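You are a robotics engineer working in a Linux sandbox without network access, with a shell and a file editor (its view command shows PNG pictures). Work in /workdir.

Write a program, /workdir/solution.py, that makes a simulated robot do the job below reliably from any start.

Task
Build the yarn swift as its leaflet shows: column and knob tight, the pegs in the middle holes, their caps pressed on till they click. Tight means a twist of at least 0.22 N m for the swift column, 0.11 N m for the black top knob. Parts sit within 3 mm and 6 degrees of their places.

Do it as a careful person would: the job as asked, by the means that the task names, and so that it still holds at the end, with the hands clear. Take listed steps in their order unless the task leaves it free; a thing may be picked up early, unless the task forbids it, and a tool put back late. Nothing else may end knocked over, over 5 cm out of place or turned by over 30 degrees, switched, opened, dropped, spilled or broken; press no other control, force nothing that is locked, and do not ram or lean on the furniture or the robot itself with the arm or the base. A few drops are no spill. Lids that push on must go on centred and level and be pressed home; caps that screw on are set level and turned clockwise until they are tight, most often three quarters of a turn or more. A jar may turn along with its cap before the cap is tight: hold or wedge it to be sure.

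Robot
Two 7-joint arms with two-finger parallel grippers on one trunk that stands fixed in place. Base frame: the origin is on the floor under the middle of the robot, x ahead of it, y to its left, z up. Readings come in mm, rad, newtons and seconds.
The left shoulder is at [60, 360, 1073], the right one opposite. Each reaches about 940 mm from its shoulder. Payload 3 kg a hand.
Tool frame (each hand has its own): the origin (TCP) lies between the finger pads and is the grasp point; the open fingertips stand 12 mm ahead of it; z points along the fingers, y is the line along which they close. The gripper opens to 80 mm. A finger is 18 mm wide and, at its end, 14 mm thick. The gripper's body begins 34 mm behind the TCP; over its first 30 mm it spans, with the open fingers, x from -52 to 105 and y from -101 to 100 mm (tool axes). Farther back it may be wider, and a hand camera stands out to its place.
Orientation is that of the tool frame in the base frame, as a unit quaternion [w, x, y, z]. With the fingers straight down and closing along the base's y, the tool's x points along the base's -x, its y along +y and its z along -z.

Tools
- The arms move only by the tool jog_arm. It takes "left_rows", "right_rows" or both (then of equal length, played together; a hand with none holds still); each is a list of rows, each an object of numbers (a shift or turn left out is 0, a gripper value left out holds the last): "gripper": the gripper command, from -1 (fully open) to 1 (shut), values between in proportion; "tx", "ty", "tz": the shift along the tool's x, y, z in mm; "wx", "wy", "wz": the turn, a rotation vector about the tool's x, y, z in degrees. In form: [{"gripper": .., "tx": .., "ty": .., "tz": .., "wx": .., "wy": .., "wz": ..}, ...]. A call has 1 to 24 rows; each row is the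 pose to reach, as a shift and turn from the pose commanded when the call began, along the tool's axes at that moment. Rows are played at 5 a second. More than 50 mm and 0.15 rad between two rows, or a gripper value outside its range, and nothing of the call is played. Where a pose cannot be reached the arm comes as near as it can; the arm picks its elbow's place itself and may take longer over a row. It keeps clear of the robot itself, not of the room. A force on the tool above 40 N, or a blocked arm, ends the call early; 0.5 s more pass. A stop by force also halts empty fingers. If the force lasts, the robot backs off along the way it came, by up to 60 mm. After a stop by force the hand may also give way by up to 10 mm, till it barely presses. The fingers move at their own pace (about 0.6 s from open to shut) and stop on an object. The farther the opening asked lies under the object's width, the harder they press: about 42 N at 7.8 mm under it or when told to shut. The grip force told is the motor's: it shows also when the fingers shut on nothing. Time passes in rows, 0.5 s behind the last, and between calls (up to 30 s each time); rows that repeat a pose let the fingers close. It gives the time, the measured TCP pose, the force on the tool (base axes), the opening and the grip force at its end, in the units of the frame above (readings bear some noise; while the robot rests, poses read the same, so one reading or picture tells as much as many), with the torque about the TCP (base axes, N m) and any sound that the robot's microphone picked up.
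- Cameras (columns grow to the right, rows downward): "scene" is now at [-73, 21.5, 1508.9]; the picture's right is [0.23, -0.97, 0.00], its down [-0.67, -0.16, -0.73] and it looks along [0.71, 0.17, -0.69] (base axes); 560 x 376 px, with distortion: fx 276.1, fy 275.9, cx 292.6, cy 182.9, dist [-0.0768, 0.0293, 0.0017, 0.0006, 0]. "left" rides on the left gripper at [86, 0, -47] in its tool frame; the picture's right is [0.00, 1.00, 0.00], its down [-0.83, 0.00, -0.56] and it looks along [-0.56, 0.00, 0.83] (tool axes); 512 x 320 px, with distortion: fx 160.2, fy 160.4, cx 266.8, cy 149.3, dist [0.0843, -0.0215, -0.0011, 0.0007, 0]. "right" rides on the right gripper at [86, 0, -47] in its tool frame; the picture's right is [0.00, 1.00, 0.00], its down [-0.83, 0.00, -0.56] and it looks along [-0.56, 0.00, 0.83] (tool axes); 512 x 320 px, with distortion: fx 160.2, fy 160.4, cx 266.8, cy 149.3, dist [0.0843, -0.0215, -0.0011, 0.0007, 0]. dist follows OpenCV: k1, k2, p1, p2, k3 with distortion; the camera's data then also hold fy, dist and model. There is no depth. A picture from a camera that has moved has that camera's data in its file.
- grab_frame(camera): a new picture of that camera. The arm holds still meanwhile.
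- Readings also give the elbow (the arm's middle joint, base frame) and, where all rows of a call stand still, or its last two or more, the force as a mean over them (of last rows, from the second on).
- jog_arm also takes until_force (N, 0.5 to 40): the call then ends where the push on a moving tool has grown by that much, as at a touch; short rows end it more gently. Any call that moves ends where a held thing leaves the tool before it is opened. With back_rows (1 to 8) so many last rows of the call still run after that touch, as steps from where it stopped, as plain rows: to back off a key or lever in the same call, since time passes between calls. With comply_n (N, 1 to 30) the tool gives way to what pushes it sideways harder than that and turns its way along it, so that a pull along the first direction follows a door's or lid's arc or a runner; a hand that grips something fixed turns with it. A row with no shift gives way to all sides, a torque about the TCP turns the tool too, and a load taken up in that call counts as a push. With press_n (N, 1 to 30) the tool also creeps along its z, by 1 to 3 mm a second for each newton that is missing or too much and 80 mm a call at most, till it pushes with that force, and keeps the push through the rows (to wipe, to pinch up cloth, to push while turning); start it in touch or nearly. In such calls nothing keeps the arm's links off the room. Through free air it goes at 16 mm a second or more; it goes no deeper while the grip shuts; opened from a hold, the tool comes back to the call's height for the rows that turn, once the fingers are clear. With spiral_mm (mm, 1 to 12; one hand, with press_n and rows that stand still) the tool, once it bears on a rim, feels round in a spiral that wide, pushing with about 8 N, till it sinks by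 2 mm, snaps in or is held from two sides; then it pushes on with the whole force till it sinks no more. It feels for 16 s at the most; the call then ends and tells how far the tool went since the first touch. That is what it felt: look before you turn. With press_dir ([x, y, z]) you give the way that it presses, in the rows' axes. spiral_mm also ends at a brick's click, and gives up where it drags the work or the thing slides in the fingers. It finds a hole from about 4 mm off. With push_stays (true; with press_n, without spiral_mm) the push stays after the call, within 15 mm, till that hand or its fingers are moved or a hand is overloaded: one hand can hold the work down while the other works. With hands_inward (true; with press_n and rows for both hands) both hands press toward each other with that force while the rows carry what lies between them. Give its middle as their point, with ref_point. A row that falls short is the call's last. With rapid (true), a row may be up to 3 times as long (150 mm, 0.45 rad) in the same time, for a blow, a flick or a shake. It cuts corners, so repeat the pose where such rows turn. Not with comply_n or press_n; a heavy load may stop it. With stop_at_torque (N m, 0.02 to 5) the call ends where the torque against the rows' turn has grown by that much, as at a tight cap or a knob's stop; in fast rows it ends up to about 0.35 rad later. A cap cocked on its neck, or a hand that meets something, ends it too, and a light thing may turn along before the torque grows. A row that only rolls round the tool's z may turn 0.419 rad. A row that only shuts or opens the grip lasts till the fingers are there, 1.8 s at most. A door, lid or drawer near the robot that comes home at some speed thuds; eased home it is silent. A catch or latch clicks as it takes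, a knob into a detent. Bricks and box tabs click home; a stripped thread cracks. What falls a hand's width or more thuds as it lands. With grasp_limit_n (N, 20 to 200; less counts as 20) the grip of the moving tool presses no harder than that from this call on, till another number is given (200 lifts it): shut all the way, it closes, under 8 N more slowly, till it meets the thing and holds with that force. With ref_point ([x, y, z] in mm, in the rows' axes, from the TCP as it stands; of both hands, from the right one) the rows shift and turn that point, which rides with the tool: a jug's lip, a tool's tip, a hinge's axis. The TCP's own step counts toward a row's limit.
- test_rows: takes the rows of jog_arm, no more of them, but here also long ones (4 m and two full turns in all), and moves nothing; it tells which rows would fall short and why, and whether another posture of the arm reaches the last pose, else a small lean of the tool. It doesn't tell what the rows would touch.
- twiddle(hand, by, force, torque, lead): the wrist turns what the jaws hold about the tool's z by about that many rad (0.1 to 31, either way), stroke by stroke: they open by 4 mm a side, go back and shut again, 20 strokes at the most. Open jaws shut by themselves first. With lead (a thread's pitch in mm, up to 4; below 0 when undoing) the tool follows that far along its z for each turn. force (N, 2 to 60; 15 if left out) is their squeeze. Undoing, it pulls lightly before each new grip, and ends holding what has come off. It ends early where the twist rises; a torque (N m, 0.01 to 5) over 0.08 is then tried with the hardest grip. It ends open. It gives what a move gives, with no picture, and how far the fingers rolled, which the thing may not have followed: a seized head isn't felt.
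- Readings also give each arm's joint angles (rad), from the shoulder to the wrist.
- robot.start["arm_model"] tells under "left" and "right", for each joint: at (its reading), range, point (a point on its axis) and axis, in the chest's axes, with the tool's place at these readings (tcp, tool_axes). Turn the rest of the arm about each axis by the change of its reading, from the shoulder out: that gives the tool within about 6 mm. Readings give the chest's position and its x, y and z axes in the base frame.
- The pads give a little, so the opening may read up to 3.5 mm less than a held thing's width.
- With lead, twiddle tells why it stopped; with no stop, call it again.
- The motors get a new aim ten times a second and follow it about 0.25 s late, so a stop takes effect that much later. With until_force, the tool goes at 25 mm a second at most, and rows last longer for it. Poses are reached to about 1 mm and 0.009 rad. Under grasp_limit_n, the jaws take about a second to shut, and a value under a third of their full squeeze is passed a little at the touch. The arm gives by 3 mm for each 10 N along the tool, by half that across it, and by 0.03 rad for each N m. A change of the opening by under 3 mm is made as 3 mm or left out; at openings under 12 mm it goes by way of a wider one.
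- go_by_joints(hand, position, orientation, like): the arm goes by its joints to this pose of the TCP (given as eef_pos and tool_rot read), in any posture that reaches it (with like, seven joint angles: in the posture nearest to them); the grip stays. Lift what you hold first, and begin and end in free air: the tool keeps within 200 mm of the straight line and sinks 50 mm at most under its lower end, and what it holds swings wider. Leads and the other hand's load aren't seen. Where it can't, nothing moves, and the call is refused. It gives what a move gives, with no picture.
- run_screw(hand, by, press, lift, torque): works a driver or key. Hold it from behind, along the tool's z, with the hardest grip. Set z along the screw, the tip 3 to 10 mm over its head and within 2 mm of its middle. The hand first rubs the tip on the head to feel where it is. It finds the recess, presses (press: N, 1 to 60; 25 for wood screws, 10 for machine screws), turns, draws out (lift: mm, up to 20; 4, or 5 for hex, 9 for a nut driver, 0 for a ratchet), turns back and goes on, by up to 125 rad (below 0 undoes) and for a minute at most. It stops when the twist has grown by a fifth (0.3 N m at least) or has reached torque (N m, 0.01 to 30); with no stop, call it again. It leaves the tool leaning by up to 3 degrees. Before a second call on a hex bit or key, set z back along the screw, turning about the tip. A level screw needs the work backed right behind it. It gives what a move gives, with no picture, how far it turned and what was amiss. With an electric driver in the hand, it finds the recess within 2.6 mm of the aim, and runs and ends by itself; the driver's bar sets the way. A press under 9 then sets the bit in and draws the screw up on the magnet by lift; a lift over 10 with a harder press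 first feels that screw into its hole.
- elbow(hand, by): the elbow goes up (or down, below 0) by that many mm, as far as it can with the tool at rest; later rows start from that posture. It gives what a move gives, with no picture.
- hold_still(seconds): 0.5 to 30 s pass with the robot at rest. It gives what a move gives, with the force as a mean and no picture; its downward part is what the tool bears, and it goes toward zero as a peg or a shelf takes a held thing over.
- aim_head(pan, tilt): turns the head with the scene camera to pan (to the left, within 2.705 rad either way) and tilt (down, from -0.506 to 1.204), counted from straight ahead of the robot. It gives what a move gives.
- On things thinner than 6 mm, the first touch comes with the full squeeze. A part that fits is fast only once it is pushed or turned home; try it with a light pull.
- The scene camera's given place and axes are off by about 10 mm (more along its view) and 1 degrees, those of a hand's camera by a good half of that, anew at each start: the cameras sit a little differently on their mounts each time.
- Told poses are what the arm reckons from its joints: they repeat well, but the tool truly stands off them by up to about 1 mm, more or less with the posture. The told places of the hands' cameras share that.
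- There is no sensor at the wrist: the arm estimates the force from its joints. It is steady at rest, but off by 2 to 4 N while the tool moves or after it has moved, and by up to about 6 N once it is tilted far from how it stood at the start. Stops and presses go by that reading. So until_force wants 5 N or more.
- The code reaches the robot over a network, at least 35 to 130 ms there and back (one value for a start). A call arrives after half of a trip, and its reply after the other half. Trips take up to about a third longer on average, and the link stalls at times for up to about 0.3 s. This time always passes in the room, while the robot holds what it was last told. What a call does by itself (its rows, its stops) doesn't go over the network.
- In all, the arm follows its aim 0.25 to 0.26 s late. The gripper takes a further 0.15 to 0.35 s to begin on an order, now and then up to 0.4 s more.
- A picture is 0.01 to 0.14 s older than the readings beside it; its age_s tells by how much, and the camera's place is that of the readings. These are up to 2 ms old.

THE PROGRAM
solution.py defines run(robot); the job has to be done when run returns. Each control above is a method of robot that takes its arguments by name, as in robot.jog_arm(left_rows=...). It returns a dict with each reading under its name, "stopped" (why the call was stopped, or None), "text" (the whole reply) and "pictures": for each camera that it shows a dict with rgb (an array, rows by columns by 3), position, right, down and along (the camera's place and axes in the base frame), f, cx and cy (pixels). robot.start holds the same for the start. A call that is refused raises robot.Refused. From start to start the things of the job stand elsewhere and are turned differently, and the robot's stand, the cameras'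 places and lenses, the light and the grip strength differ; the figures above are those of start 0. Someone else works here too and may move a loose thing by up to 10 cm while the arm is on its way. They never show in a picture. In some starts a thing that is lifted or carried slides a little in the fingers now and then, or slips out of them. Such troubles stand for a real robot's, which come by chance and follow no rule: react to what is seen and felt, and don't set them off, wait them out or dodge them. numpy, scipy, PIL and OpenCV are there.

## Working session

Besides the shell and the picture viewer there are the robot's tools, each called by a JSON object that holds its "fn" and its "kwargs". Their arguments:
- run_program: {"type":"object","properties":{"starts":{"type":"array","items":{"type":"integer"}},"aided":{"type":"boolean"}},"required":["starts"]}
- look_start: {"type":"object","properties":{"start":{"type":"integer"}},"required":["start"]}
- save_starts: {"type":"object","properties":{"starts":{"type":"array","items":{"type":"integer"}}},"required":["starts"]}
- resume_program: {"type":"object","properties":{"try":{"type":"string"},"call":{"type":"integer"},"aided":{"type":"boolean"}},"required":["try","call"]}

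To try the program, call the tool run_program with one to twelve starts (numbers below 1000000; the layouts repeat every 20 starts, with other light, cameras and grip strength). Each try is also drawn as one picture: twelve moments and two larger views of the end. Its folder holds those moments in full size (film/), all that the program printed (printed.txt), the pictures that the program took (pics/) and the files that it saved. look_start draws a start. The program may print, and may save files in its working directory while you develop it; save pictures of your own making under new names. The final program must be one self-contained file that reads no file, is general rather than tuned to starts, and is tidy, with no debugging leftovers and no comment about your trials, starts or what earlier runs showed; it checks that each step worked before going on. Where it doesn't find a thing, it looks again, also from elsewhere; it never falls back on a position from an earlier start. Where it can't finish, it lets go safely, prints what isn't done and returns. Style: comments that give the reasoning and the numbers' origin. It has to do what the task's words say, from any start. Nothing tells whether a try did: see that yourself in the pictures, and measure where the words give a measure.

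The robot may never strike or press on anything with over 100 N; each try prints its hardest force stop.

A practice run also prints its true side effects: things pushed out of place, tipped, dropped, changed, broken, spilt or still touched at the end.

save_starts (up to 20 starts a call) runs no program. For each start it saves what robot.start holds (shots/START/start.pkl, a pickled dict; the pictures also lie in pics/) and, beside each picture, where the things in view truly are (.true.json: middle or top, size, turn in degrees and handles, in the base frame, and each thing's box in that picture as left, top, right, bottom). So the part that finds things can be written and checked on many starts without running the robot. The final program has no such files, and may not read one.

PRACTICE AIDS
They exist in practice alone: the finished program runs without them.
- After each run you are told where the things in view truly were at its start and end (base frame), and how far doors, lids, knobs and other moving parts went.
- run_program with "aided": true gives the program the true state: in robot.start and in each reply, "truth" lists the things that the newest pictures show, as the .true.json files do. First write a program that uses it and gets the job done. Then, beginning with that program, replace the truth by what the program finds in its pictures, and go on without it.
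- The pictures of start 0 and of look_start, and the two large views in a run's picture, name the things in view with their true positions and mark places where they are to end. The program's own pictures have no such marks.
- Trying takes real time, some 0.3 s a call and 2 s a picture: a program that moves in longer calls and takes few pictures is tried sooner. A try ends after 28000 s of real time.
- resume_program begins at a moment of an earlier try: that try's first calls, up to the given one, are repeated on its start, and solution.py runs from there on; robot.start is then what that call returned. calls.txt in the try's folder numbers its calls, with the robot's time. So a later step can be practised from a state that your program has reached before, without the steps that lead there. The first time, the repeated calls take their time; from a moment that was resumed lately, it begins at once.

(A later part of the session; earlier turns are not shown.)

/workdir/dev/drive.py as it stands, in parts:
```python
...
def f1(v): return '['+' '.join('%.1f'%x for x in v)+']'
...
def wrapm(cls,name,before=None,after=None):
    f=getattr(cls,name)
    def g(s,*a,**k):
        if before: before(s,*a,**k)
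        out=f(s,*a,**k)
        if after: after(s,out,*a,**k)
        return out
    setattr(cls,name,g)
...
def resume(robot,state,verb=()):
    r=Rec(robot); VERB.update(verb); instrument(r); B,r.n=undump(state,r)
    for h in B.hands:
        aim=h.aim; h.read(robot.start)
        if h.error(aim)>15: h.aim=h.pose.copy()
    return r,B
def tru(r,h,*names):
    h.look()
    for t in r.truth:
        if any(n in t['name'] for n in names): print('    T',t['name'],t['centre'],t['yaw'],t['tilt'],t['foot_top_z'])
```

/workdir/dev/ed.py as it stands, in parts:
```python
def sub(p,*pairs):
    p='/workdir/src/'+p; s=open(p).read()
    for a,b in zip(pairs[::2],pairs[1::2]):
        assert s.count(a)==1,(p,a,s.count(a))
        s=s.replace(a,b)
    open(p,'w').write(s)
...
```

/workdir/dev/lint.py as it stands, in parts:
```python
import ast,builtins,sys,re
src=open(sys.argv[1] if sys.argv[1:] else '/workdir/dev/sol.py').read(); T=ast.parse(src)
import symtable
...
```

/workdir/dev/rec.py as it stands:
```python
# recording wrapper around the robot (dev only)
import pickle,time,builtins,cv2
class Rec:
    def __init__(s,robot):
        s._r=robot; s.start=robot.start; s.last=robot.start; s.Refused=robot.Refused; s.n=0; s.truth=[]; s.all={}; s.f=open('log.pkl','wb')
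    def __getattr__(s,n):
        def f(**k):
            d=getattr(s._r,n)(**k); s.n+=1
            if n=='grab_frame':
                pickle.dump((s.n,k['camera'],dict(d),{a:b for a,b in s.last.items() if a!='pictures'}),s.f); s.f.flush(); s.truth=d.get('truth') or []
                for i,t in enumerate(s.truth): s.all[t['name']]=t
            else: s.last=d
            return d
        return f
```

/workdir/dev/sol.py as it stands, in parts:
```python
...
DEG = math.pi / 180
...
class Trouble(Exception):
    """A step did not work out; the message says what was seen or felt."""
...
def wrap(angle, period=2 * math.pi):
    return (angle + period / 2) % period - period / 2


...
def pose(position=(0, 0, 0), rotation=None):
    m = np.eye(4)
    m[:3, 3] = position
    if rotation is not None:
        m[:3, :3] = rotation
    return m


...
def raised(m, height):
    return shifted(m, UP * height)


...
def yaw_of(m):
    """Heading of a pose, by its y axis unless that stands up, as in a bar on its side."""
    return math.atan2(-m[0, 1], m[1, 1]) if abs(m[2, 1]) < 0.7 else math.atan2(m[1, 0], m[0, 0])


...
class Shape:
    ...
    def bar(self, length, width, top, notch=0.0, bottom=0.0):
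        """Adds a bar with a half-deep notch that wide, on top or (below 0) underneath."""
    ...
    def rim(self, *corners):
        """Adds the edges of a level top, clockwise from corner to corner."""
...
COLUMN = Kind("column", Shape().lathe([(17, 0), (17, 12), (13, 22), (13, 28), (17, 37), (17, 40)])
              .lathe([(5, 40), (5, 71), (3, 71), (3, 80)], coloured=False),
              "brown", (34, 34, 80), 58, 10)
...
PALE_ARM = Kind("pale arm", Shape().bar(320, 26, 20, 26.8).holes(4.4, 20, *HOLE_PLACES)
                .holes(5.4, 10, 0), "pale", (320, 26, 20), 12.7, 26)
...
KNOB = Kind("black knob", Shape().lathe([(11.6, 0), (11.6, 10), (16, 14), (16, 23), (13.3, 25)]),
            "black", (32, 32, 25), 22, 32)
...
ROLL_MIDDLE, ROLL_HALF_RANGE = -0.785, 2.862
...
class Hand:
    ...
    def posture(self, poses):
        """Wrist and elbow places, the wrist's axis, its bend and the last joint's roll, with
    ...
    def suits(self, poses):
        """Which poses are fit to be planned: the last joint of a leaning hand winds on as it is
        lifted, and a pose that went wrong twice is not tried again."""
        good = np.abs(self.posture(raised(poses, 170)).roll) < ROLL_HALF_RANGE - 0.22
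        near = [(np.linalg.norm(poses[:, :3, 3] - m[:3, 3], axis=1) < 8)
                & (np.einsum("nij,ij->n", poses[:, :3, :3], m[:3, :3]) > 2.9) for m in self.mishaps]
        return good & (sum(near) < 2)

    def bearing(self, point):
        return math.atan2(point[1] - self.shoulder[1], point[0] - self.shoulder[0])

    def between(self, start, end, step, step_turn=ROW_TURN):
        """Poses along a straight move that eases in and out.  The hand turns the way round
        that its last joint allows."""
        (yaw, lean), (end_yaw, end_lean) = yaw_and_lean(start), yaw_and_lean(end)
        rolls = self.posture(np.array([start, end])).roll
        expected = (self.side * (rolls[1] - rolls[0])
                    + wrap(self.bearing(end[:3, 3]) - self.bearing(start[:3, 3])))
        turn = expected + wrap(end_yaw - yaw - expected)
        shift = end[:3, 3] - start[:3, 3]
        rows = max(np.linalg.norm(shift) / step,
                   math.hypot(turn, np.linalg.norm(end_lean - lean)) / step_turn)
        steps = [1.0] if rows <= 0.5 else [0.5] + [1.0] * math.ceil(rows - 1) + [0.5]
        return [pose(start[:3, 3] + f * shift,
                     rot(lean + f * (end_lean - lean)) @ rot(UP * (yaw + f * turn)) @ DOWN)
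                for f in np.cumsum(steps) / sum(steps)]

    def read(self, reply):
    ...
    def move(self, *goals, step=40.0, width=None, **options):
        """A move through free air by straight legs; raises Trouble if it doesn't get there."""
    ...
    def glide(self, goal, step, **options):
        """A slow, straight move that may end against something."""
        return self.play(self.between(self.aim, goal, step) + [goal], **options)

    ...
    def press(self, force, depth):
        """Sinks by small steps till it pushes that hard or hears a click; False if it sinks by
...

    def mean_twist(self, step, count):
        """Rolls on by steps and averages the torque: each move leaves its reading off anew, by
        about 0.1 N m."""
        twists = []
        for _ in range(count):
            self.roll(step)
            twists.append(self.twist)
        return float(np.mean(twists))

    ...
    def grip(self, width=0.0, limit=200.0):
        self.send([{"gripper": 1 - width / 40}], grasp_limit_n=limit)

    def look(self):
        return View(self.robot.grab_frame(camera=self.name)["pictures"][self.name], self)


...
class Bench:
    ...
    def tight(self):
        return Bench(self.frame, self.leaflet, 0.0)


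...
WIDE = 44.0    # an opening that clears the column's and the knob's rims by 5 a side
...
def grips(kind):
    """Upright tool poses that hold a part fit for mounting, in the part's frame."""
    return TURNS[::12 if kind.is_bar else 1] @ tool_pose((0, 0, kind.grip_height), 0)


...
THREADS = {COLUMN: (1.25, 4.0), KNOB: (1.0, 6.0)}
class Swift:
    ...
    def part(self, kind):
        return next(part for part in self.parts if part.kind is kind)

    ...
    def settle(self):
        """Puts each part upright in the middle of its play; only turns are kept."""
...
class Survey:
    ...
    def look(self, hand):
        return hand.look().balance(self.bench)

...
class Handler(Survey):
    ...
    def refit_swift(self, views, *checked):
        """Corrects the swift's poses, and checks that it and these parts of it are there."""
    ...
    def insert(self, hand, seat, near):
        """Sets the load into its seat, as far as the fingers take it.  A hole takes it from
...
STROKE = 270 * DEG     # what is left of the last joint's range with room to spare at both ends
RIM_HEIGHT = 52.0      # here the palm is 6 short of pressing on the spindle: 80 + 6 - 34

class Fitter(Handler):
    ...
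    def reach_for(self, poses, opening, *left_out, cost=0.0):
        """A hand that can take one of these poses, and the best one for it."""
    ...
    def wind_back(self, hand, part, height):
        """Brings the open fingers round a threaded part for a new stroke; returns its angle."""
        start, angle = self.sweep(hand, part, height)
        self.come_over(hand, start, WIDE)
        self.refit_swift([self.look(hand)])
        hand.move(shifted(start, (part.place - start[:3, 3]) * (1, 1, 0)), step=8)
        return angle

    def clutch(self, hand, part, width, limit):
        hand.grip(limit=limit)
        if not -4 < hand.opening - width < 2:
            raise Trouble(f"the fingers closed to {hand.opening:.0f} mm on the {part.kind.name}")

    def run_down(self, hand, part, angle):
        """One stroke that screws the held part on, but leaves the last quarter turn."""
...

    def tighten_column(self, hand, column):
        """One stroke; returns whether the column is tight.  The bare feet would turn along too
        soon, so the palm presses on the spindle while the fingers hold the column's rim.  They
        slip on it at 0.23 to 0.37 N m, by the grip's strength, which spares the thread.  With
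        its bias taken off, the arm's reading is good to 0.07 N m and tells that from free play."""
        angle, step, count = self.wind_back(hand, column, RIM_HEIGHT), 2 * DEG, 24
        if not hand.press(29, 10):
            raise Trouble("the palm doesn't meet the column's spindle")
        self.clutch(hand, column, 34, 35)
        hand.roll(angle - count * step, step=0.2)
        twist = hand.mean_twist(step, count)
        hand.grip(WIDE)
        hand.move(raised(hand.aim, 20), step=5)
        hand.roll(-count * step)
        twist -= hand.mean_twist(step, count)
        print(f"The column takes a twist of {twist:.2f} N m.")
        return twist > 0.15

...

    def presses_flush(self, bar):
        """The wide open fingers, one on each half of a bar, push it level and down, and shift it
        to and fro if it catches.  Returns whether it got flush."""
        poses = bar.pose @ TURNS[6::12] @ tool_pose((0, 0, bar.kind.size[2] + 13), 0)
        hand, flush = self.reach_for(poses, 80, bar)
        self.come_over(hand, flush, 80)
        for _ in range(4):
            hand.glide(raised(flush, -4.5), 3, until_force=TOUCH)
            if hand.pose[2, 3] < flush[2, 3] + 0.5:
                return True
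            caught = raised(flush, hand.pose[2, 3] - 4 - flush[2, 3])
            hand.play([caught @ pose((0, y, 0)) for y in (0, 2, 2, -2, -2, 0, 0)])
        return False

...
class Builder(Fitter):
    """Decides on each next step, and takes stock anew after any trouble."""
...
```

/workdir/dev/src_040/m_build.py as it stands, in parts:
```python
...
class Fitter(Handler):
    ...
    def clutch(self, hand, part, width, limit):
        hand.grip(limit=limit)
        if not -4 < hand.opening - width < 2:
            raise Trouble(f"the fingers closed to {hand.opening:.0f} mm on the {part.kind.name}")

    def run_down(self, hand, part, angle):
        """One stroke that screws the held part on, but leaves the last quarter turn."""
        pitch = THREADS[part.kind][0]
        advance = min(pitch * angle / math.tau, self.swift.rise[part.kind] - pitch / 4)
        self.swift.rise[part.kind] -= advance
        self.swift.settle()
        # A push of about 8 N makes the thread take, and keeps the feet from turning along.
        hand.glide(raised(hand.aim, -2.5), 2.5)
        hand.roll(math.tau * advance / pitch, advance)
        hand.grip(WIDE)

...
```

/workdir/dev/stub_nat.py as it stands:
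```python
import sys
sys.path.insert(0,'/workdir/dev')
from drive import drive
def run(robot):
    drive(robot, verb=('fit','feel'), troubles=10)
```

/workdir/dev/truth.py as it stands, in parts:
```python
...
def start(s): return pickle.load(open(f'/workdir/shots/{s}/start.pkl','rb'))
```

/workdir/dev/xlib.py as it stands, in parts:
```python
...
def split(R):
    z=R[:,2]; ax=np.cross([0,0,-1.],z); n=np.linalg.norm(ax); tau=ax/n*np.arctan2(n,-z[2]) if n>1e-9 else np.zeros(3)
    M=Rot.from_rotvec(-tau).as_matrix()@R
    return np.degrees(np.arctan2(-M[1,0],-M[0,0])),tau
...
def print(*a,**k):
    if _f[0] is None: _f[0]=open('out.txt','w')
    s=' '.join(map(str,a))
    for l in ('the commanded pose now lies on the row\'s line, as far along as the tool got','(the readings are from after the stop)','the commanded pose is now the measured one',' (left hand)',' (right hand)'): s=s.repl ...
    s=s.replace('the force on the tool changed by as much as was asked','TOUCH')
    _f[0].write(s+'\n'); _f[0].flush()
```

```bash
cd /workdir/dev; cp -r ../src src_053; cat ed.py; cat > /tmp/e.py <<'E'
import sys; sys.path.insert(0,'/workdir/dev')
from ed import *
sub('g_arm.py','''        rolls = self.posture(np.array([start, end])).roll
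        expected = (self.side * (rolls[1] - rolls[0])
                    + wrap(self.bearing(end[:3, 3]) - self.bearing(start[:3, 3])))
        turn = expected + wrap(end_yaw - yaw - expected)
        shift = end[:3, 3] - start[:3, 3]
''','''        swing = wrap(self.bearing(end[:3, 3]) - self.bearing(start[:3, 3]))
        roll = wrap(end_yaw - yaw - swing)
        if abs(roll) > 0.5:    # the ends of the joint's range are farther apart than that
            expected = self.side * np.diff(self.posture(np.array([start, end])).roll)[0]
            roll = expected + wrap(roll - expected)
        shift, turn = end[:3, 3] - start[:3, 3], swing + roll
''','''        """Which poses are fit to be planned: the last joint of a leaning hand winds on as it is
        lifted, and a pose that went wrong twice is not tried again."""
        good = np.abs(self.posture(raised(poses, 170)).roll) < ROLL_HALF_RANGE - 0.22
''','''        """Which poses are fit to be planned.  As a leaning hand is lifted, its last joint winds on
        and its wrist may flip over.  A pose that went wrong twice is not tried again."""
        low, high = (self.posture(raised(poses, height)).roll for height in (0, 170))
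        good = (np.abs(high) < ROLL_HALF_RANGE - 0.22) & (np.abs(high - low) < math.pi / 2)
''')
between('m_build.py','    def tighten_column(self','    def presses_flush(self','''    def twist_taken(self, hand, part):
        """Turns on with the fingers slipping, lets go, and returns the twist that the part took.
        With its bias taken off, the arm's reading is good to 0.07 N m."""
        twist = hand.mean_twist(GAUGING, 24)
        hand.grip(WIDE)
        hand.move(raised(hand.aim, 20), step=5)
        hand.roll(-GAUGING)
        twist -= hand.mean_twist(GAUGING, 24)
        print(f"The {part.kind.name} takes a twist of {twist:.2f} N m.")
        return twist

    def tighten_column(self, hand, column):
        """One stroke; returns whether the column is tight.  The bare feet would turn along too
        soon, so the palm presses on the spindle while the fingers hold the column's rim.  They
        slip on it at 0.27 to 0.45 N m, by the grip's strength, which spares the thread."""
        angle = self.wind_back(hand, column, RIM_HEIGHT)
        if not hand.press(29, 10):
            raise Trouble("the palm doesn't meet the column's spindle")
        self.clutch(hand, column, 34, 35)
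        hand.roll(angle - GAUGING, step=0.2)
        return self.twist_taken(hand, column) > 0.15

    def tighten_knob(self, hand, knob):
        """One stroke; returns whether the knob is tight.  It is turned by small steps till the
        whole swift follows, which takes about 0.27 N m through both threads.  The feet are half
        hidden and their fit may jump, so a small turn of theirs only counts with the arms'."""
        angle, step = self.wind_back(hand, knob, KNOB.grip_height), 8 * DEG
        before = {bar: bar.pose for bar in (self.swift.foot, self.swift.part(PALE_ARM))}
        self.clutch(hand, knob, KNOB.grip_width, 30)
        for _ in range(int(angle / step)):
            hand.roll(step, THREADS[KNOB][0] * step / math.tau)
            self.refit_swift([self.look(hand)])
            feet, arms = (yaw_of(inv(bar.pose) @ m) / DEG for bar, m in before.items())
            followed = feet > 2.5 and arms > 1.5 or feet > 12
            if followed:
                break
        hand.grip(WIDE)
        return followed

    def gauge_knob(self, hand, knob):
        """Whether the knob is tight, for fingers so weak that they slip before the swift turns."""
        self.wind_back(hand, knob, KNOB.grip_height)
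        self.clutch(hand, knob, KNOB.grip_width, 30)
        return self.twist_taken(hand, knob) > 0.12

    def screw_home(self, part):
        kind = part.kind
        hand, _ = self.reach_for(part.pose @ grips(kind), WIDE, part)
        while self.swift.rise[kind] > 0.3 * THREADS[kind][0]:
            angle = self.wind_back(hand, part, kind.grip_height)
            self.clutch(hand, part, kind.grip_width, 20)
            self.run_down(hand, part, angle)
        self.swift.rise[kind] = 0.0
        self.swift.settle()
        strokes = ([self.tighten_column] * 6 if kind is COLUMN
                   else [self.tighten_knob] * 3 + [self.gauge_knob] * 3)
        if not any(stroke(hand, part) for stroke in strokes):
            raise Trouble(f"the {kind.name} doesn't get tight")

''')
sub('m_build.py','''RIM_HEIGHT = 52.0 ''','''GAUGING = 48 * DEG     # the turn over which a twist is read; the shortest stroke is 60 degrees
RIM_HEIGHT = 52.0 ''')
sub('g_arm.py','''    def mean_twist(self, step, count):''','''    def mean_twist(self, angle, count):''','''            self.roll(step)
            twists''','''            self.roll(angle / count)
            twists''')
E
python /tmp/e.py; bash build.sh; OMP_NUM_THREADS=1 python lint.py; awk 'length>100{print FILENAME": "FNR}' sol.py; grep -n "def between" -A22 sol.py | head -30; grep -c "def presses_flush" sol.py; cat cv.sh; time bash pl.sh | cut -c1-150
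```

```text
def sub(p,*pairs):
    p='/workdir/src/'+p; s=open(p).read()
    for a,b in zip(pairs[::2],pairs[1::2]):
        assert s.count(a)==1,(p,a,s.count(a))
        s=s.replace(a,b)
    open(p,'w').write(s)
def between(p,start,end,new):
    p='/workdir/src/'+p; s=open(p).read(); a=s.index(start); b=s.index(end,a+1) if end else len(s)
    open(p,'w').write(s[:a]+new+s[b:])
undefined ['self']
unused []
unused methods []
unknown attrs set()
983:    def between(self, start, end, step, step_turn=ROW_TURN):
984-        """Poses along a straight move that eases in and out.  The hand turns the way round
985-        that its last joint allows."""
986-        (yaw, lean), (end_yaw, end_lean) = yaw_and_lean(start), yaw_and_lean(end)
987-        swing = wrap(self.bearing(end[:3, 3]) - self.bearing(start[:3, 3]))
988-        roll = wrap(end_yaw - yaw - swing)
989-        if abs(roll) > 0.5:    # the ends of the joint's range are farther apart than that
990-            expected = self.side * np.diff(self.posture(np.array([start, end])).roll)[0]
991-            roll = expected + wrap(roll - expected)
992-        shift, turn = end[:3, 3] - start[:3, 3], swing + roll
993-        rows = max(np.linalg.norm(shift) / step,
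994-                   math.hypot(turn, np.linalg.norm(end_lean - lean)) / step_turn)
995-        steps = [1.0] if rows <= 0.5 else [0.5] + [1.0] * math.ceil(rows - 1) + [0.5]
996-        return [pose(start[:3, 3] + f * shift,
997-                     rot(lean + f * (end_lean - lean)) @ rot(UP * (yaw + f * turn)) @ DOWN)
998-                for f in np.cumsum(steps) / sum(steps)]
999-
1000-    def read(self, reply):
1001-        w, *xyz = reply[self.name + "_tool_rot"]
1002-        self.pose = pose(reply[self.name + "_eef_pos"], Rotation.from_quat([*xyz, w]).as_matrix())
1003-        self.opening = reply[self.name + "_opening"]
1004-        self.force = np.array(reply[self.name + "_ft_force"], float)
1005-        self.twist = reply[self.name + "_wrist_torque"][2]
1
cat /tmp/a.txt /tmp/b.txt | sed 's/\.\.*/./g' | awk '$2=="ok"{printf "%s:%s ",$1,$(NF-1); next}{printf "\n%s\n",$0}' | cut -c1-1500; echo
0 12s site 150,300,165 [l colum t8 284,344>270,350][l black t13 288,249>50,430][l drag studd 204,363>190,370][l drag cross 143,180>150,230][r green t3
1 14s site 150,340,0 [r colum t13 328,101>290,50][l drag dark  185,625>250,590][r black t25 278,269>210,50][r green t37 384,89>30,30]L[l drag cross 15
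2 53s site 180,400,165 [l cross 140,287>149,250][l colum t23 310,243>50,370][l brass 72,312>30,310][r black t47 346,70>90,30][r green t13 292,36>110,7
3 21s site 135,340,150 [r colum t37 396,68>210,50][l brass 78,288>50,490][l drag cross 193,173>210,210][l black t31 315,283>310,390][r green 154,267>2
4 6s site 209,379,45 [l drag cross 158,226>210,270][l pale  200,524>49,369][l dark  200,584>170,570][l brass t8 216,644>230,630][l green t13 326,205>2
5 11s site 135,340,30 [l drag cross 161,235>170,250][l pale  200,525>170,530][l brass 122,467>70,590]LL[l green t47 329,285>290,470]R[r black t23 380,
6 8s site 120,380,135 [l brass 58,275>270,110][r green 52,353>130,50][l drag cross 186,171>210,210][r green t8 353,29>230,50]LL[l drag pale  200,525>1
7 11s site 180,340,165 [l brass 72,439>70,470][r black t51 420,96>270,90][l green t8 319,174>290,150]LLLLL[l drag dark  284,604>290,590]LLLLLLLLLRL
8 68s site 135,280,150 [r colum t43 426,97>350,70][l drag pale  198,537>170,510][l brass 49,357>50,510][l green 73,259>90,50][r green 283,293>290,70][
9 10s site 135,320,15 [l white t8 310,387>270,410][l drag dark  189,597>250,590][l green 80,238>50,170][r green t47 414,70>290,50][r green t8 343,46>5
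10 10s site 120,380,135 [l brass 126,450>30,630][r black t18 364,50>230,30][l green 257,334>270,350]L[l drag cross t12 151,182>210,230]LRLL[l drag dar
11 26s site 120,360,135 [r drag cross 187,187>230,230][r colum t43 442,92>290,170][l drag pale  184,522>170,510][l green 179,310>70,190]LLLLL[l drag d
12 61s site 165,360,60 [l pale  199,524>170,510][l drag dark  191,589>170,570][r black 246,243>270,90][r green t18 330,240>310,50][r green t8 331,98>3
13 7s site 150,380,15 [l brass 90,235>50,210][r green t18 380,50>290,50][r green t8 327,91>70,70]LLRLL[l drag dark  197,603>190,570]LLRLLLLLRRL
14 6s site 180,300,60 [l drag studd 225,213>210,270][l drag dark  284,612>290,590][l brass 75,435>110,450][r green t10 328,67>50,450]LLLLLLLRLLLLLLRL
15 22s site 180,260,135 [r colum t8 315,150>250,70][l drag dark  178,601>170,570][r black t8 272,243>50,430][l drag cross t20 151,173>130,230][r cross
16 10s site 150,320,45 [l brass 111,345>110,470][r black t13 336,117>310,50][r green 55,309>50,50][r green t25 388,77>170,470]L[r drag cross t20 219,1
17 46s site 180,360,165 [l colum t8 308,269>270,270][l drag pale  200,525>170,550][l brass 78,338>50,490][r black t37 393,66>50,50][l green 256,454>30
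18 10s site 135,360,90 [l drag cross t20 194,188>210,210][r colum t37 414,92>270,110][r brass 7,418>50,210][l black 256,311>250,470][r green 228,27>70
19 7s site 135,340,150 [l drag cross 185,205>130,230][r colum t37 440,76>270,50][l pale  198,524>190,530][l drag dark  301,613>310,610][l brass 94,418
real	5m16.906s
user	8m50.613s
sys	0m18.238s
```

```bash
cd /workdir; grep -n "finish black" runs/053_start208/out.txt runs/040_start196/out.txt; cat > solution.py <<'E'
import sys
sys.path.insert(0,'/workdir/dev')
from drive import *
def run(robot):
    r,B=resume(robot,'/workdir/runs/040_start196/state_438.pkl',('fit',))
    wrapm(Builder,'gauge_knob',after=lambda s,o,*a:print('gauge',o))
    B.step()
    print(B.unfinished,r.n)
    tru(r,B.busy,'knob','foot','arm','column')
    # weak grip
    def clutch(s,hand,part,width,limit):
        hand.grip(width-2.0); print('weak',r.last[hand.name+'_grip_force'],hand.opening)
    Builder.clutch=clutch
    h=B.busy; k=B.swift.part(KNOB)
    print(B.gauge_knob(h,k))
    tru(r,B.busy,'knob','foot','arm','column')
E
```

```text
runs/053_start208/out.txt:191:#466 t=726 finish black knob
runs/040_start196/out.txt:180:#438 t=664 finish black knob
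```

{"fn": "resume_program", "kwargs": {"try": "040_start196", "call": 438, "aided": true}}

```text
start 196: the program ran to its end; ended at 835 s after 149 calls; force stops 0; side effects: none; picture: runs/054_start196/film.png
truly, at the start (base frame, mm): studded swift foot middle [782.0, 66.0, 762.0], turned 110.0 degrees; cross foot middle [734.0, -96.0, 756.0], turned -3.0 degrees; white bearing ring middle [646.0, 135.0, 748.0], turned -92.0 degrees; brass washer middle [626.0, 70.0, 747.0], turned -140.0 degrees; pale swift arm middle [700.0, 260.0, 755.0], turned 1.0 degrees; dark swift arm middle [722.0, 319.0, 755.0], turned -3.0 degrees; skein peg middle [595.0, -165.0, 791.0], turned -89.0 degrees; skein peg middle [637.0, -164.0, 791.0], turned -89.0 degrees; skein peg middle [679.0, -163.0, 791.0], turned -89.0 degrees; skein peg middle [721.0, -162.0, 791.0], turned -89.0 degrees; swift column middle [780.0, -180.0, 785.0], turned -125.0 degrees; black top knob middle [851.0, -158.0, 757.0], turned 86.0 degrees; green peg cap middle [570.0, 34.0, 754.0], turned 0.0 degrees; green peg cap middle [640.0, -212.0, 754.0], turned -95.0 degrees; green peg cap middle [718.0, -222.0, 754.0], turned -31.0 degrees; green peg cap middle [903.0, -198.0, 754.0], turned 144.0 degrees
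truly, at the end (base frame, mm): studded swift foot middle [669.0, 45.0, 762.0], turned 38.0 degrees; cross foot middle [668.0, 45.0, 756.0], turned 128.0 degrees; white bearing ring middle [669.0, 45.0, 810.0], turned -54.0 degrees; brass washer middle [669.0, 45.0, 835.0], turned -162.0 degrees; pale swift arm middle [669.0, 45.0, 823.0], turned -142.0 degrees; dark swift arm middle [669.0, 45.0, 823.0], turned -52.0 degrees; skein peg middle [595.0, -165.0, 791.0], turned -89.0 degrees; skein peg middle [637.0, -164.0, 791.0], turned -89.0 degrees; skein peg middle [679.0, -163.0, 791.0], turned -89.0 degrees; skein peg middle [721.0, -162.0, 791.0], turned -89.0 degrees; swift column middle [669.0, 45.0, 807.0], turned 9.0 degrees; black top knob middle [669.0, 45.0, 851.0], turned -101.0 degrees; green peg cap middle [544.0, -126.0, 754.0], turned -1.0 degrees; green peg cap middle [640.0, -212.0, 754.0], turned -95.0 degrees; green peg cap middle [718.0, -222.0, 754.0], turned -31.0 degrees; green peg cap middle [564.0, -224.0, 754.0], turned 129.0 degrees
```

```bash
cd /workdir; cut -c1-170 runs/054_start196/out.txt | tail -42
```

```text
#438 t=664 finish black knob
   swift studd d[-1.1 -1.2 -0.0] y3.3 0.00*0.00/0 brass d[-0.9 -1.0 0.0] 0.41*0.19/8 black d[-0.7 -1.0 0.2] 0.62*0.82/92 
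   swift studd d[-0.8 -1.4 -0.2] y3.4 0.00*0.00/0 brass d[-0.7 -1.2 -0.3] 0.32*0.18/8 black d[-0.5 -1.2 -0.9] 0.60*0.82/92 
   swift studd d[-1.1 -0.5 -0.1] y3.3 0.00*0.00/0 brass d[-0.9 -1.3 -0.1] 0.35*0.16/8 black d[-0.8 -0.2 -0.5] 0.62*0.81/92 
   swift studd d[-0.7 -0.3 -0.1] y3.4 0.00*0.00/0 brass d[-0.5 -1.1 -0.1] 0.33*0.10/7 black d[-0.5 0.0 -0.2] 0.60*0.80/93 
   swift studd d[-0.5 -0.2 -0.3] y3.5 0.00*0.00/0 brass d[-0.3 -1.1 -0.3] 0.31*0.10/7 black d[-0.2 -0.0 -0.1] 0.64*0.78/92 
   swift studd d[-0.7 -0.5 -0.0] y3.6 0.00*0.00/0 brass d[-0.4 -1.4 0.0] 0.38*0.03/5 black d[-0.4 -0.2 -0.6] 0.65*0.81/92 
   swift studd d[-0.8 -0.6 -0.2] y3.6 0.00*0.00/0 brass d[-0.4 -1.7 -0.2] 0.35*0.03/5 black d[-0.5 -0.5 -0.6] 0.63*0.79/78 
   swift studd d[-0.7 -0.6 -0.2] y3.6 0.00*0.00/0 brass d[-0.5 -1.5 -0.2] 0.36*0.06/8 black d[-0.6 -0.5 -0.2] 0.69*0.78/71 
   swift studd d[-0.7 -0.6 -0.1] y0.5 0.68*0.21/17 brass d[-0.5 -1.6 -0.0] 0.37*0.23/11 black d[-0.5 -0.6 -0.0] 0.68*0.00/43 
   swift studd d[-0.9 -0.4 -0.0] y0.8 0.62*0.10/15 brass d[-0.8 -0.3 0.0] 0.37*0.00/13 black d[-0.9 -0.2 0.0] 0.60*0.58/43 
   swift studd d[-0.9 -0.3 0.0] y2.1 0.49*0.21/17 brass d[-0.7 -0.3 0.1] 0.37*0.04/13 black d[-0.9 -0.2 0.2] 0.71*0.44/43 
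   swift studd d[-0.8 -0.2 0.1] y3.0 0.40*0.33/22 brass d[-0.6 0.4 0.3] 0.59*0.01/13 black d[-0.5 -0.4 0.4] 0.65*0.43/58 
   swift studd d[-0.7 -0.4 0.1] y0.3 0.71*0.34/25 brass d[-0.6 -0.5 0.2] 0.45*0.00/11 black d[-0.7 -0.2 0.3] 0.64*0.27/49 
   swift studd d[-0.5 -0.1 0.1] y0.2 0.76*0.48/36 brass d[-0.6 -0.6 0.2] 0.54*0.02/13 black d[-0.7 -0.4 0.2] 0.70*0.43/43 
   swift studd d[-0.6 -0.1 0.2] y0.2 0.75*0.54/44 brass d[-0.6 -0.3 0.2] 0.51*0.08/13 black d[-0.7 -0.4 0.3] 0.67*0.47/45 
   swift studd d[-0.7 -0.2 0.3] y-0.2 0.69*0.60/46 brass d[-0.5 -1.1 0.3] 0.50*0.03/11 black d[-0.4 -0.1 0.2] 0.68*0.35/42 
   swift studd d[-0.1 0.3 0.1] y-0.1 0.73*0.59/46 brass d[-0.8 -0.7 0.1] 0.36*0.18/13 black d[-0.6 0.4 0.1] 0.56*0.26/57 
   knob True steps 7 black d[-0.6 0.4 0.1] studd d[-0.1 0.3 0.1] y-0.1 feet -6.0 askew -5.9
   swift black d[-0.9 -1.0 -0.2] 0.66*0.35/63 
[] 528
    T studded swift foot [668.0, 46.0, 762.0] 39.0 0 [745.0, 779.0]
    T cross foot [667.0, 45.0, 756.0] 129.0 0 [745.0, 767.0]
    T pale swift arm [668.0, 45.0, 823.0] -141.0 0 [813.0, 833.0]
    T dark swift arm [667.0, 45.0, 823.0] -51.0 0 [813.0, 833.0]
    T swift column [668.0, 46.0, 807.0] 10.0 0 [767.0, 847.0]
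    T black top knob [668.0, 46.0, 851.0] -75.0 0 [838.0, 863.0]
   swift studd d[-0.6 -1.4 -0.2] y-0.5 0.64*0.00/12 brass d[-0.4 -1.4 -0.2] 0.38*0.04/8 black d[-0.4 -1.2 -0.3] 0.66*0.76/77 
weak 9.0 31.0
     mean twist 0.164 gf 9
     mean twist -0.017 gf 0
The black knob takes a twist of 0.18 N m.
gauge True
True
    T studded swift foot [669.0, 45.0, 762.0] 38.0 0 [745.0, 779.0]
    T cross foot [668.0, 45.0, 756.0] 128.0 0 [745.0, 767.0]
    T pale swift arm [669.0, 45.0, 823.0] -142.0 0 [813.0, 833.0]
    T dark swift arm [669.0, 45.0, 823.0] -52.0 0 [813.0, 833.0]
    T swift column [669.0, 45.0, 807.0] 9.0 0 [767.0, 847.0]
    T black top knob [669.0, 45.0, 851.0] -101.0 0 [838.0, 863.0]
```

```bash
cd /workdir; cat > solution.py <<'E'
import sys
sys.path.insert(0,'/workdir/dev')
from drive import *
def run(robot):
    r,B=resume(robot,'/workdir/runs/040_start196/state_438.pkl',())
    def yaws(h):
        h.look(); T={t['name']:t['yaw'] for t in r.truth}; r.Y.update(T)
        return 'knob-col %.0f col-foot %.0f foot %.0f arm %.0f'%((r.Y['black top knob']-r.Y['swift column'])%360,(r.Y['swift column']-r.Y['cross foot'])%360,r.Y['cross foot'],r.Y['dark swift arm']), len(T)
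    r.Y={}
    def tk(s,hand,knob):
        angle=s.wind_back(hand,knob,KNOB.grip_height); print('angle',angle/DEG,yaws(hand))
        print('free',hand.mean_twist(2*DEG*8,8)); 
        s.clutch(hand,knob,32,30); print(yaws(hand),hand.force)
        for k in range(14):
            t=hand.mean_twist(8*DEG,8); print(k,'%.2f'%t,yaws(hand),f1(hand.force),'z %.1f'%hand.pose[2,3])
        hand.grip(WIDE); print('released',yaws(hand)); r.hold_still(seconds=10); print('later',yaws(hand))
        hand.move(raised(hand.aim,20),step=5); hand.roll(-100*DEG); print('free',[round(hand.mean_twist(16*DEG,8),2) for k in range(6)])
        for rep in range(2):
            angle=s.wind_back(hand,knob,KNOB.grip_height); print('angle',angle/DEG,yaws(hand))
            hand.grip(30); print('weak',r.last[hand.name+'_grip_force'],yaws(hand))
            for k in range(6):
                t=hand.mean_twist(8*DEG,4); print(k,'%.2f'%t,yaws(hand),f1(hand.force),'z %.1f'%hand.pose[2,3])
            hand.grip(WIDE)
        return True
    Builder.tighten_knob=tk
    B.screw_home(B.swift.part(KNOB))
E
```

```text
(no output)
```

{"fn": "resume_program", "kwargs": {"try": "040_start196", "call": 438, "aided": true}}

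```text
start 196: the program ran to its end; ended at 973 s after 337 calls; force stops 0; side effects: none; picture: runs/055_start196/film.png
truly, at the start (base frame, mm): studded swift foot middle [782.0, 66.0, 762.0], turned 110.0 degrees; cross foot middle [734.0, -96.0, 756.0], turned -3.0 degrees; white bearing ring middle [646.0, 135.0, 748.0], turned -92.0 degrees; brass washer middle [626.0, 70.0, 747.0], turned -140.0 degrees; pale swift arm middle [700.0, 260.0, 755.0], turned 1.0 degrees; dark swift arm middle [722.0, 319.0, 755.0], turned -3.0 degrees; skein peg middle [595.0, -165.0, 791.0], turned -89.0 degrees; skein peg middle [637.0, -164.0, 791.0], turned -89.0 degrees; skein peg middle [679.0, -163.0, 791.0], turned -89.0 degrees; skein peg middle [721.0, -162.0, 791.0], turned -89.0 degrees; swift column middle [780.0, -180.0, 785.0], turned -125.0 degrees; black top knob middle [851.0, -158.0, 757.0], turned 86.0 degrees; green peg cap middle [570.0, 34.0, 754.0], turned 0.0 degrees; green peg cap middle [640.0, -212.0, 754.0], turned -95.0 degrees; green peg cap middle [718.0, -222.0, 754.0], turned -31.0 degrees; green peg cap middle [903.0, -198.0, 754.0], turned 144.0 degrees
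truly, at the end (base frame, mm): studded swift foot middle [669.0, 45.0, 762.0], turned -13.0 degrees; cross foot middle [668.0, 46.0, 756.0], turned 77.0 degrees; brass washer middle [669.0, 45.0, 835.0], turned 154.0 degrees; pale swift arm middle [669.0, 45.0, 823.0], turned 174.0 degrees; dark swift arm middle [669.0, 45.0, 823.0], turned -96.0 degrees; skein peg middle [595.0, -165.0, 791.0], turned -89.0 degrees; skein peg middle [637.0, -164.0, 791.0], turned -89.0 degrees; skein peg middle [679.0, -163.0, 791.0], turned -89.0 degrees; skein peg middle [721.0, -162.0, 791.0], turned -89.0 degrees; swift column middle [669.0, 45.0, 807.0], turned -42.0 degrees; black top knob middle [669.0, 45.0, 851.0], turned -152.0 degrees; green peg cap middle [544.0, -126.0, 754.0], turned -1.0 degrees; green peg cap middle [640.0, -212.0, 754.0], turned -95.0 degrees; green peg cap middle [718.0, -222.0, 754.0], turned -31.0 degrees; green peg cap middle [564.0, -224.0, 754.0], turned 129.0 degrees; peg block middle [658.0, -164.0, 754.0], turned -89.0 degrees
```

```bash
cd /workdir; cut -c1-170 runs/055_start196/out.txt | grep -v "mean twist" | tail -42
```

```text
angle 270.0 ('knob-col 341 col-foot 241 foot 134 arm -45', 10)
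free -0.0225
('knob-col 341 col-foot 241 foot 134 arm -45', 10) [-1.7  0.5  1.3]
0 -0.03 ('knob-col 333 col-foot 241 foot 134 arm -45', 10) [-1.3 0.6 -1.9] z 860.2
1 -0.01 ('knob-col 325 col-foot 241 foot 134 arm -45', 10) [-3.4 0.2 -1.6] z 860.2
2 -0.06 ('knob-col 317 col-foot 241 foot 134 arm -45', 11) [-2.7 -0.9 -2.8] z 859.9
3 -0.08 ('knob-col 309 col-foot 241 foot 134 arm -45', 11) [-0.3 0.7 -1.5] z 859.9
4 -0.06 ('knob-col 301 col-foot 241 foot 134 arm -45', 11) [1.3 0.2 0.2] z 859.9
5 -0.06 ('knob-col 293 col-foot 241 foot 134 arm -45', 11) [-0.2 3.1 -0.3] z 859.9
6 -0.10 ('knob-col 285 col-foot 241 foot 134 arm -45', 11) [-1.1 3.5 -3.2] z 859.9
7 -0.07 ('knob-col 277 col-foot 241 foot 134 arm -45', 11) [-0.4 1.7 -2.6] z 859.9
8 0.01 ('knob-col 269 col-foot 241 foot 134 arm -46', 11) [-1.9 0.4 -2.2] z 859.9
9 0.13 ('knob-col 261 col-foot 241 foot 134 arm -46', 11) [0.0 1.1 -0.5] z 859.9
10 0.18 ('knob-col 253 col-foot 241 foot 134 arm -46', 11) [-0.2 0.3 -1.4] z 859.6
11 0.25 ('knob-col 250 col-foot 241 foot 130 arm -49', 11) [-1.6 0.2 0.2] z 859.6
12 0.33 ('knob-col 250 col-foot 241 foot 122 arm -54', 11) [-1.6 -0.6 -1.3] z 859.7
13 0.29 ('knob-col 250 col-foot 241 foot 114 arm -59', 11) [-1.1 0.1 -0.3] z 860.0
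released ('knob-col 250 col-foot 241 foot 114 arm -59', 11)
later ('knob-col 250 col-foot 241 foot 114 arm -59', 11)
free [0.03, 0.06, 0.04, -0.01, -0.04, -0.02]
angle 270.0 ('knob-col 250 col-foot 241 foot 114 arm -59', 11)
weak 10.9 ('knob-col 250 col-foot 241 foot 114 arm -59', 11)
0 0.20 ('knob-col 250 col-foot 241 foot 114 arm -59', 11) [-2.0 0.9 0.1] z 859.4
1 0.16 ('knob-col 250 col-foot 241 foot 109 arm -64', 11) [-1.4 -1.6 0.3] z 859.7
2 0.03 ('knob-col 251 col-foot 241 foot 101 arm -72', 10) [-2.0 -1.0 1.0] z 860.4
3 0.02 ('knob-col 250 col-foot 241 foot 93 arm -80', 10) [-1.8 0.6 -1.2] z 859.9
4 0.04 ('knob-col 250 col-foot 241 foot 85 arm -88', 11) [-3.8 0.7 -1.2] z 860.3
5 0.05 ('knob-col 250 col-foot 241 foot 77 arm -96', 11) [-0.9 -0.5 -0.8] z 859.8
angle 270.0 ('knob-col 250 col-foot 241 foot 77 arm -96', 10)
weak 5.4 ('knob-col 250 col-foot 241 foot 77 arm -96', 10)
0 0.10 ('knob-col 250 col-foot 241 foot 77 arm -96', 10) [-0.9 -0.6 -0.1] z 859.9
1 0.10 ('knob-col 250 col-foot 241 foot 77 arm -96', 10) [-0.6 0.5 2.7] z 860.0
2 0.03 ('knob-col 250 col-foot 241 foot 77 arm -96', 10) [-1.5 -0.3 2.8] z 860.1
3 0.08 ('knob-col 250 col-foot 241 foot 77 arm -96', 10) [-1.8 -0.9 2.0] z 860.0
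4 0.06 ('knob-col 250 col-foot 241 foot 77 arm -96', 11) [-1.3 -2.0 2.2] z 860.1
5 0.07 ('knob-col 250 col-foot 241 foot 77 arm -96', 11) [-2.8 -0.7 1.6] z 860.1
```

```bash
cd /workdir/dev; cat > /tmp/e.py <<'E'
import sys; sys.path.insert(0,'/workdir/dev')
from ed import *
sub('m_build.py','''        hand.grip(limit=limit)
        if not -4 < hand.opening - width < 2:
            raise Trouble(f"the fingers closed to {hand.opening:.0f} mm on the {part.kind.name}")
''','''        hand.grip(limit=limit)
        if not -4 < hand.opening - width < 2:
            raise Trouble(f"the fingers closed to {hand.opening:.0f} mm on the {part.kind.name}")

    def bear_down(self, hand):
        """A push of about 8 N on the held part.  It makes a thread take, and it keeps the feet
        on the bench: they spin freely as soon as the hand bears their weight."""
        hand.glide(raised(hand.aim, -2.5), 2.5)
''','''        # A push of about 8 N makes the thread take, and keeps the feet from turning along.
        hand.glide(raised(hand.aim, -2.5), 2.5)
        hand.roll(math.tau''','''        self.bear_down(hand)
        hand.roll(math.tau''','''        whole swift follows, which takes about 0.27 N m through both threads.  The feet are half
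        hidden and their fit may jump, so a small turn of theirs only counts with the arms'."""''','''        whole swift follows, which takes over 0.3 N m through both threads.  The feet are half
        hidden and their fit may jump, so a small turn of theirs only counts with the arms'."""''','''        self.clutch(hand, knob, KNOB.grip_width, 30)
        for _ in''','''        self.clutch(hand, knob, KNOB.grip_width, 25)    # slips at 0.45 N m, sparing the thread
        self.bear_down(hand)
        for _ in''','''        self.clutch(hand, knob, KNOB.grip_width, 30)
        return self.twist''','''        self.clutch(hand, knob, KNOB.grip_width, 25)
        self.bear_down(hand)
        return self.twist''')
E
python /tmp/e.py; bash build.sh; cd ..; grep -n "finish black" runs/053_start20[69]/out.txt; cat > dev/stub_knob.py <<'E'
import sys,os,glob,re
sys.path.insert(0,'/workdir/dev')
from drive import *
def run(robot):
    s=os.getcwd().split('start')[-1]; d=[d for d in sorted(glob.glob(f'/workdir/runs/*_start{s}')) if os.path.exists(d+'/state_0.pkl')][-1]
    n=re.search(r'#(\d+) t=\d+ finish black',open(d+'/out.txt').read()).group(1)
    r,B=resume(robot,f'{d}/state_{n}.pkl',())
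    r.Y={}
    def yaws(h):
        T={t['name']:t['yaw'] for t in r.truth}; r.Y.update(T); Y=lambda k:r.Y.get(k,0)
        return 'knob-col %.0f col-foot %.0f foot %.0f arm %.0f'%((Y('black top knob')-Y('swift column'))%360,(Y('swift column')-Y('cross foot'))%360,Y('cross foot'),Y('dark swift arm'))
    wrapm(Builder,'refit_swift',after=lambda s,o,*a:print(yaws(s.busy),'%.2f'%s.busy.twist,f1(s.busy.force),'z %.1f gf %.0f'%(s.busy.pose[2,3],r.last[s.busy.name+'_grip_force'])))
    B.step()
    hand,knob=B.busy,B.swift.part(KNOB)
    B.wind_back(hand,knob,KNOB.grip_height); B.clutch(hand,knob,32,200); hand.glide(raised(hand.aim,-4),2.5)
    for k in range(3):
        t=hand.mean_twist(12*DEG,6); hand.look(); print('hard %.2f'%t,yaws(hand),r.last[hand.name+'_grip_force'])
E
cp dev/stub_knob.py solution.py
```

```text
runs/053_start206/out.txt:188:#472 t=699 finish black knob
runs/053_start209/out.txt:241:#694 t=1177 finish black knob
```

{"fn": "resume_program", "kwargs": {"try": "053_start206", "call": 472, "aided": true}}

```text
start 206: the program ran to its end; ended at 890 s after 179 calls; force stops 1, the hardest at 40 N; side effects: ys knob is still touched; picture: runs/056_start206/film.png
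truly, at the start (base frame, mm): studded swift foot middle [621.0, 244.0, 762.0], turned -112.0 degrees; cross foot middle [651.0, 46.0, 756.0], turned 2.0 degrees; white bearing ring middle [751.0, 173.0, 748.0], turned 9.0 degrees; brass washer middle [523.0, 150.0, 747.0], turned -179.0 degrees; pale swift arm middle [665.0, 400.0, 755.0], turned 0.0 degrees; dark swift arm middle [648.0, 452.0, 755.0], turned -4.0 degrees; skein peg middle [532.0, -7.0, 791.0], turned -90.0 degrees; skein peg middle [574.0, -7.0, 791.0], turned -90.0 degrees; skein peg middle [616.0, -7.0, 791.0], turned -90.0 degrees; skein peg middle [658.0, -7.0, 791.0], turned -90.0 degrees; swift column middle [786.0, 314.0, 785.0], turned -133.0 degrees; black top knob middle [758.0, 235.0, 757.0], turned -28.0 degrees; green peg cap middle [517.0, 228.0, 754.0], turned -42.0 degrees; green peg cap middle [516.0, -65.0, 754.0], turned -82.0 degrees; green peg cap middle [769.0, -74.0, 754.0], turned 59.0 degrees; green peg cap middle [818.0, -96.0, 754.0], turned -134.0 degrees
truly, at the end (base frame, mm): studded swift foot middle [650.0, 194.0, 762.0], turned -156.0 degrees; cross foot middle [649.0, 194.0, 756.0], turned -66.0 degrees; brass washer middle [650.0, 194.0, 835.0], turned 146.0 degrees; pale swift arm middle [650.0, 193.0, 823.0], turned -152.0 degrees; dark swift arm middle [650.0, 193.0, 823.0], turned -62.0 degrees; skein peg middle [532.0, -7.0, 791.0], turned -90.0 degrees; skein peg middle [574.0, -7.0, 791.0], turned -90.0 degrees; skein peg middle [616.0, -7.0, 791.0], turned -90.0 degrees; skein peg middle [658.0, -7.0, 791.0], turned -90.0 degrees; swift column middle [650.0, 194.0, 807.0], turned -86.0 degrees; black top knob middle [650.0, 194.0, 851.0],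 turned -2.0 degrees; green peg cap middle [494.0, 225.0, 754.0], turned -42.0 degrees; green peg cap middle [516.0, -65.0, 754.0], turned -82.0 degrees; green peg cap middle [769.0, -74.0, 754.0], turned 59.0 degrees; green peg cap middle [714.0, -55.0, 754.0], turned -133.0 degrees; peg block middle [595.0, -7.0, 754.0], turned -90.0 degrees
```

```bash
cd /workdir; cut -c1-170 runs/056_start206/out.txt | grep -v "mean twist" | tail -32
```

```text
knob-col 84 col-foot 340 foot -46 arm -46 0.29 [-0.9 1.3 5.2] z 860.1 gf 22
knob-col 84 col-foot 340 foot -46 arm -46 0.39 [-0.3 2.0 5.1] z 860.1 gf 22
knob-col 84 col-foot 340 foot -46 arm -46 0.09 [3.2 2.9 4.2] z 860.1 gf 21
knob-col 84 col-foot 340 foot -46 arm -46 0.20 [2.2 -0.2 3.6] z 860.1 gf 22
knob-col 84 col-foot 341 foot -47 arm -46 0.26 [0.9 0.4 5.2] z 860.1 gf 22
knob-col 84 col-foot 341 foot -47 arm -46 0.29 [0.3 0.1 5.8] z 860.0 gf 21
knob-col 84 col-foot 341 foot -47 arm -46 0.40 [1.2 -0.2 5.7] z 860.1 gf 22
knob-col 85 col-foot 340 foot -47 arm -46 0.32 [0.7 1.4 5.0] z 860.1 gf 22
knob-col 85 col-foot 340 foot -47 arm -46 0.18 [2.1 -0.6 6.6] z 860.2 gf 21
knob-col 85 col-foot 340 foot -47 arm -46 0.21 [1.8 -1.1 4.5] z 860.2 gf 22
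knob-col 85 col-foot 340 foot -47 arm -46 0.28 [-1.2 0.9 4.0] z 860.2 gf 22
knob-col 84 col-foot 340 foot -47 arm -46 0.28 [-2.3 2.1 5.4] z 860.2 gf 22
knob-col 84 col-foot 340 foot -47 arm -46 0.24 [-1.1 -1.8 4.1] z 860.2 gf 22
knob-col 84 col-foot 340 foot -47 arm -46 0.34 [-1.4 0.5 5.1] z 860.2 gf 22
knob-col 84 col-foot 340 foot -47 arm -46 0.25 [-0.1 -0.3 1.1] z 860.3 gf 22
knob-col 84 col-foot 340 foot -47 arm -47 0.21 [-1.2 -0.1 6.1] z 860.2 gf 22
knob-col 84 col-foot 340 foot -47 arm -47 0.27 [2.6 1.5 2.3] z 860.2 gf 22
knob-col 84 col-foot 340 foot -47 arm -47 0.38 [1.4 0.9 3.9] z 860.2 gf 21
knob-col 84 col-foot 340 foot -47 arm -47 0.27 [0.4 0.9 2.9] z 860.2 gf 22
knob-col 84 col-foot 340 foot -47 arm -47 0.41 [0.3 -1.2 2.4] z 860.1 gf 22
knob-col 84 col-foot 341 foot -48 arm -47 0.37 [0.6 0.6 2.4] z 860.1 gf 22
knob-col 84 col-foot 341 foot -48 arm -47 0.40 [-0.2 1.2 3.9] z 860.1 gf 22
   knob False steps 32 black d[-0.0 -0.5 0.1] studd d[-0.0 -0.2 0.0] y0.4 feet -2.6 askew -1.9
knob-col 84 col-foot 341 foot -48 arm -47 -0.03 [-0.8 0.3 -0.9] z 884.2 gf 0
knob-col 84 col-foot 341 foot -48 arm -47 0.37 [-1.4 -1.4 2.5] z 860.9 gf 23
knob-col 84 col-foot 340 foot -51 arm -49 0.48 [0.2 -0.7 3.5] z 860.8 gf 24
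   knob True steps 1 black d[-0.1 -0.1 0.1] studd d[0.0 0.2 0.0] y0.1 feet -5.9 askew -4.1
knob-col 85 col-foot 340 foot -51 arm -49 -0.13 [-0.1 0.5 -2.1] z 893.4 gf 0
knob-col 85 col-foot 340 foot -51 arm -49 -0.07 [-0.4 0.3 -0.9] z 884.4 gf 0
hard 0.55 knob-col 84 col-foot 341 foot -52 arm -50 37.5
hard 0.52 knob-col 84 col-foot 341 foot -59 arm -56 37.8
hard 0.51 knob-col 84 col-foot 340 foot -66 arm -62 36.7
```

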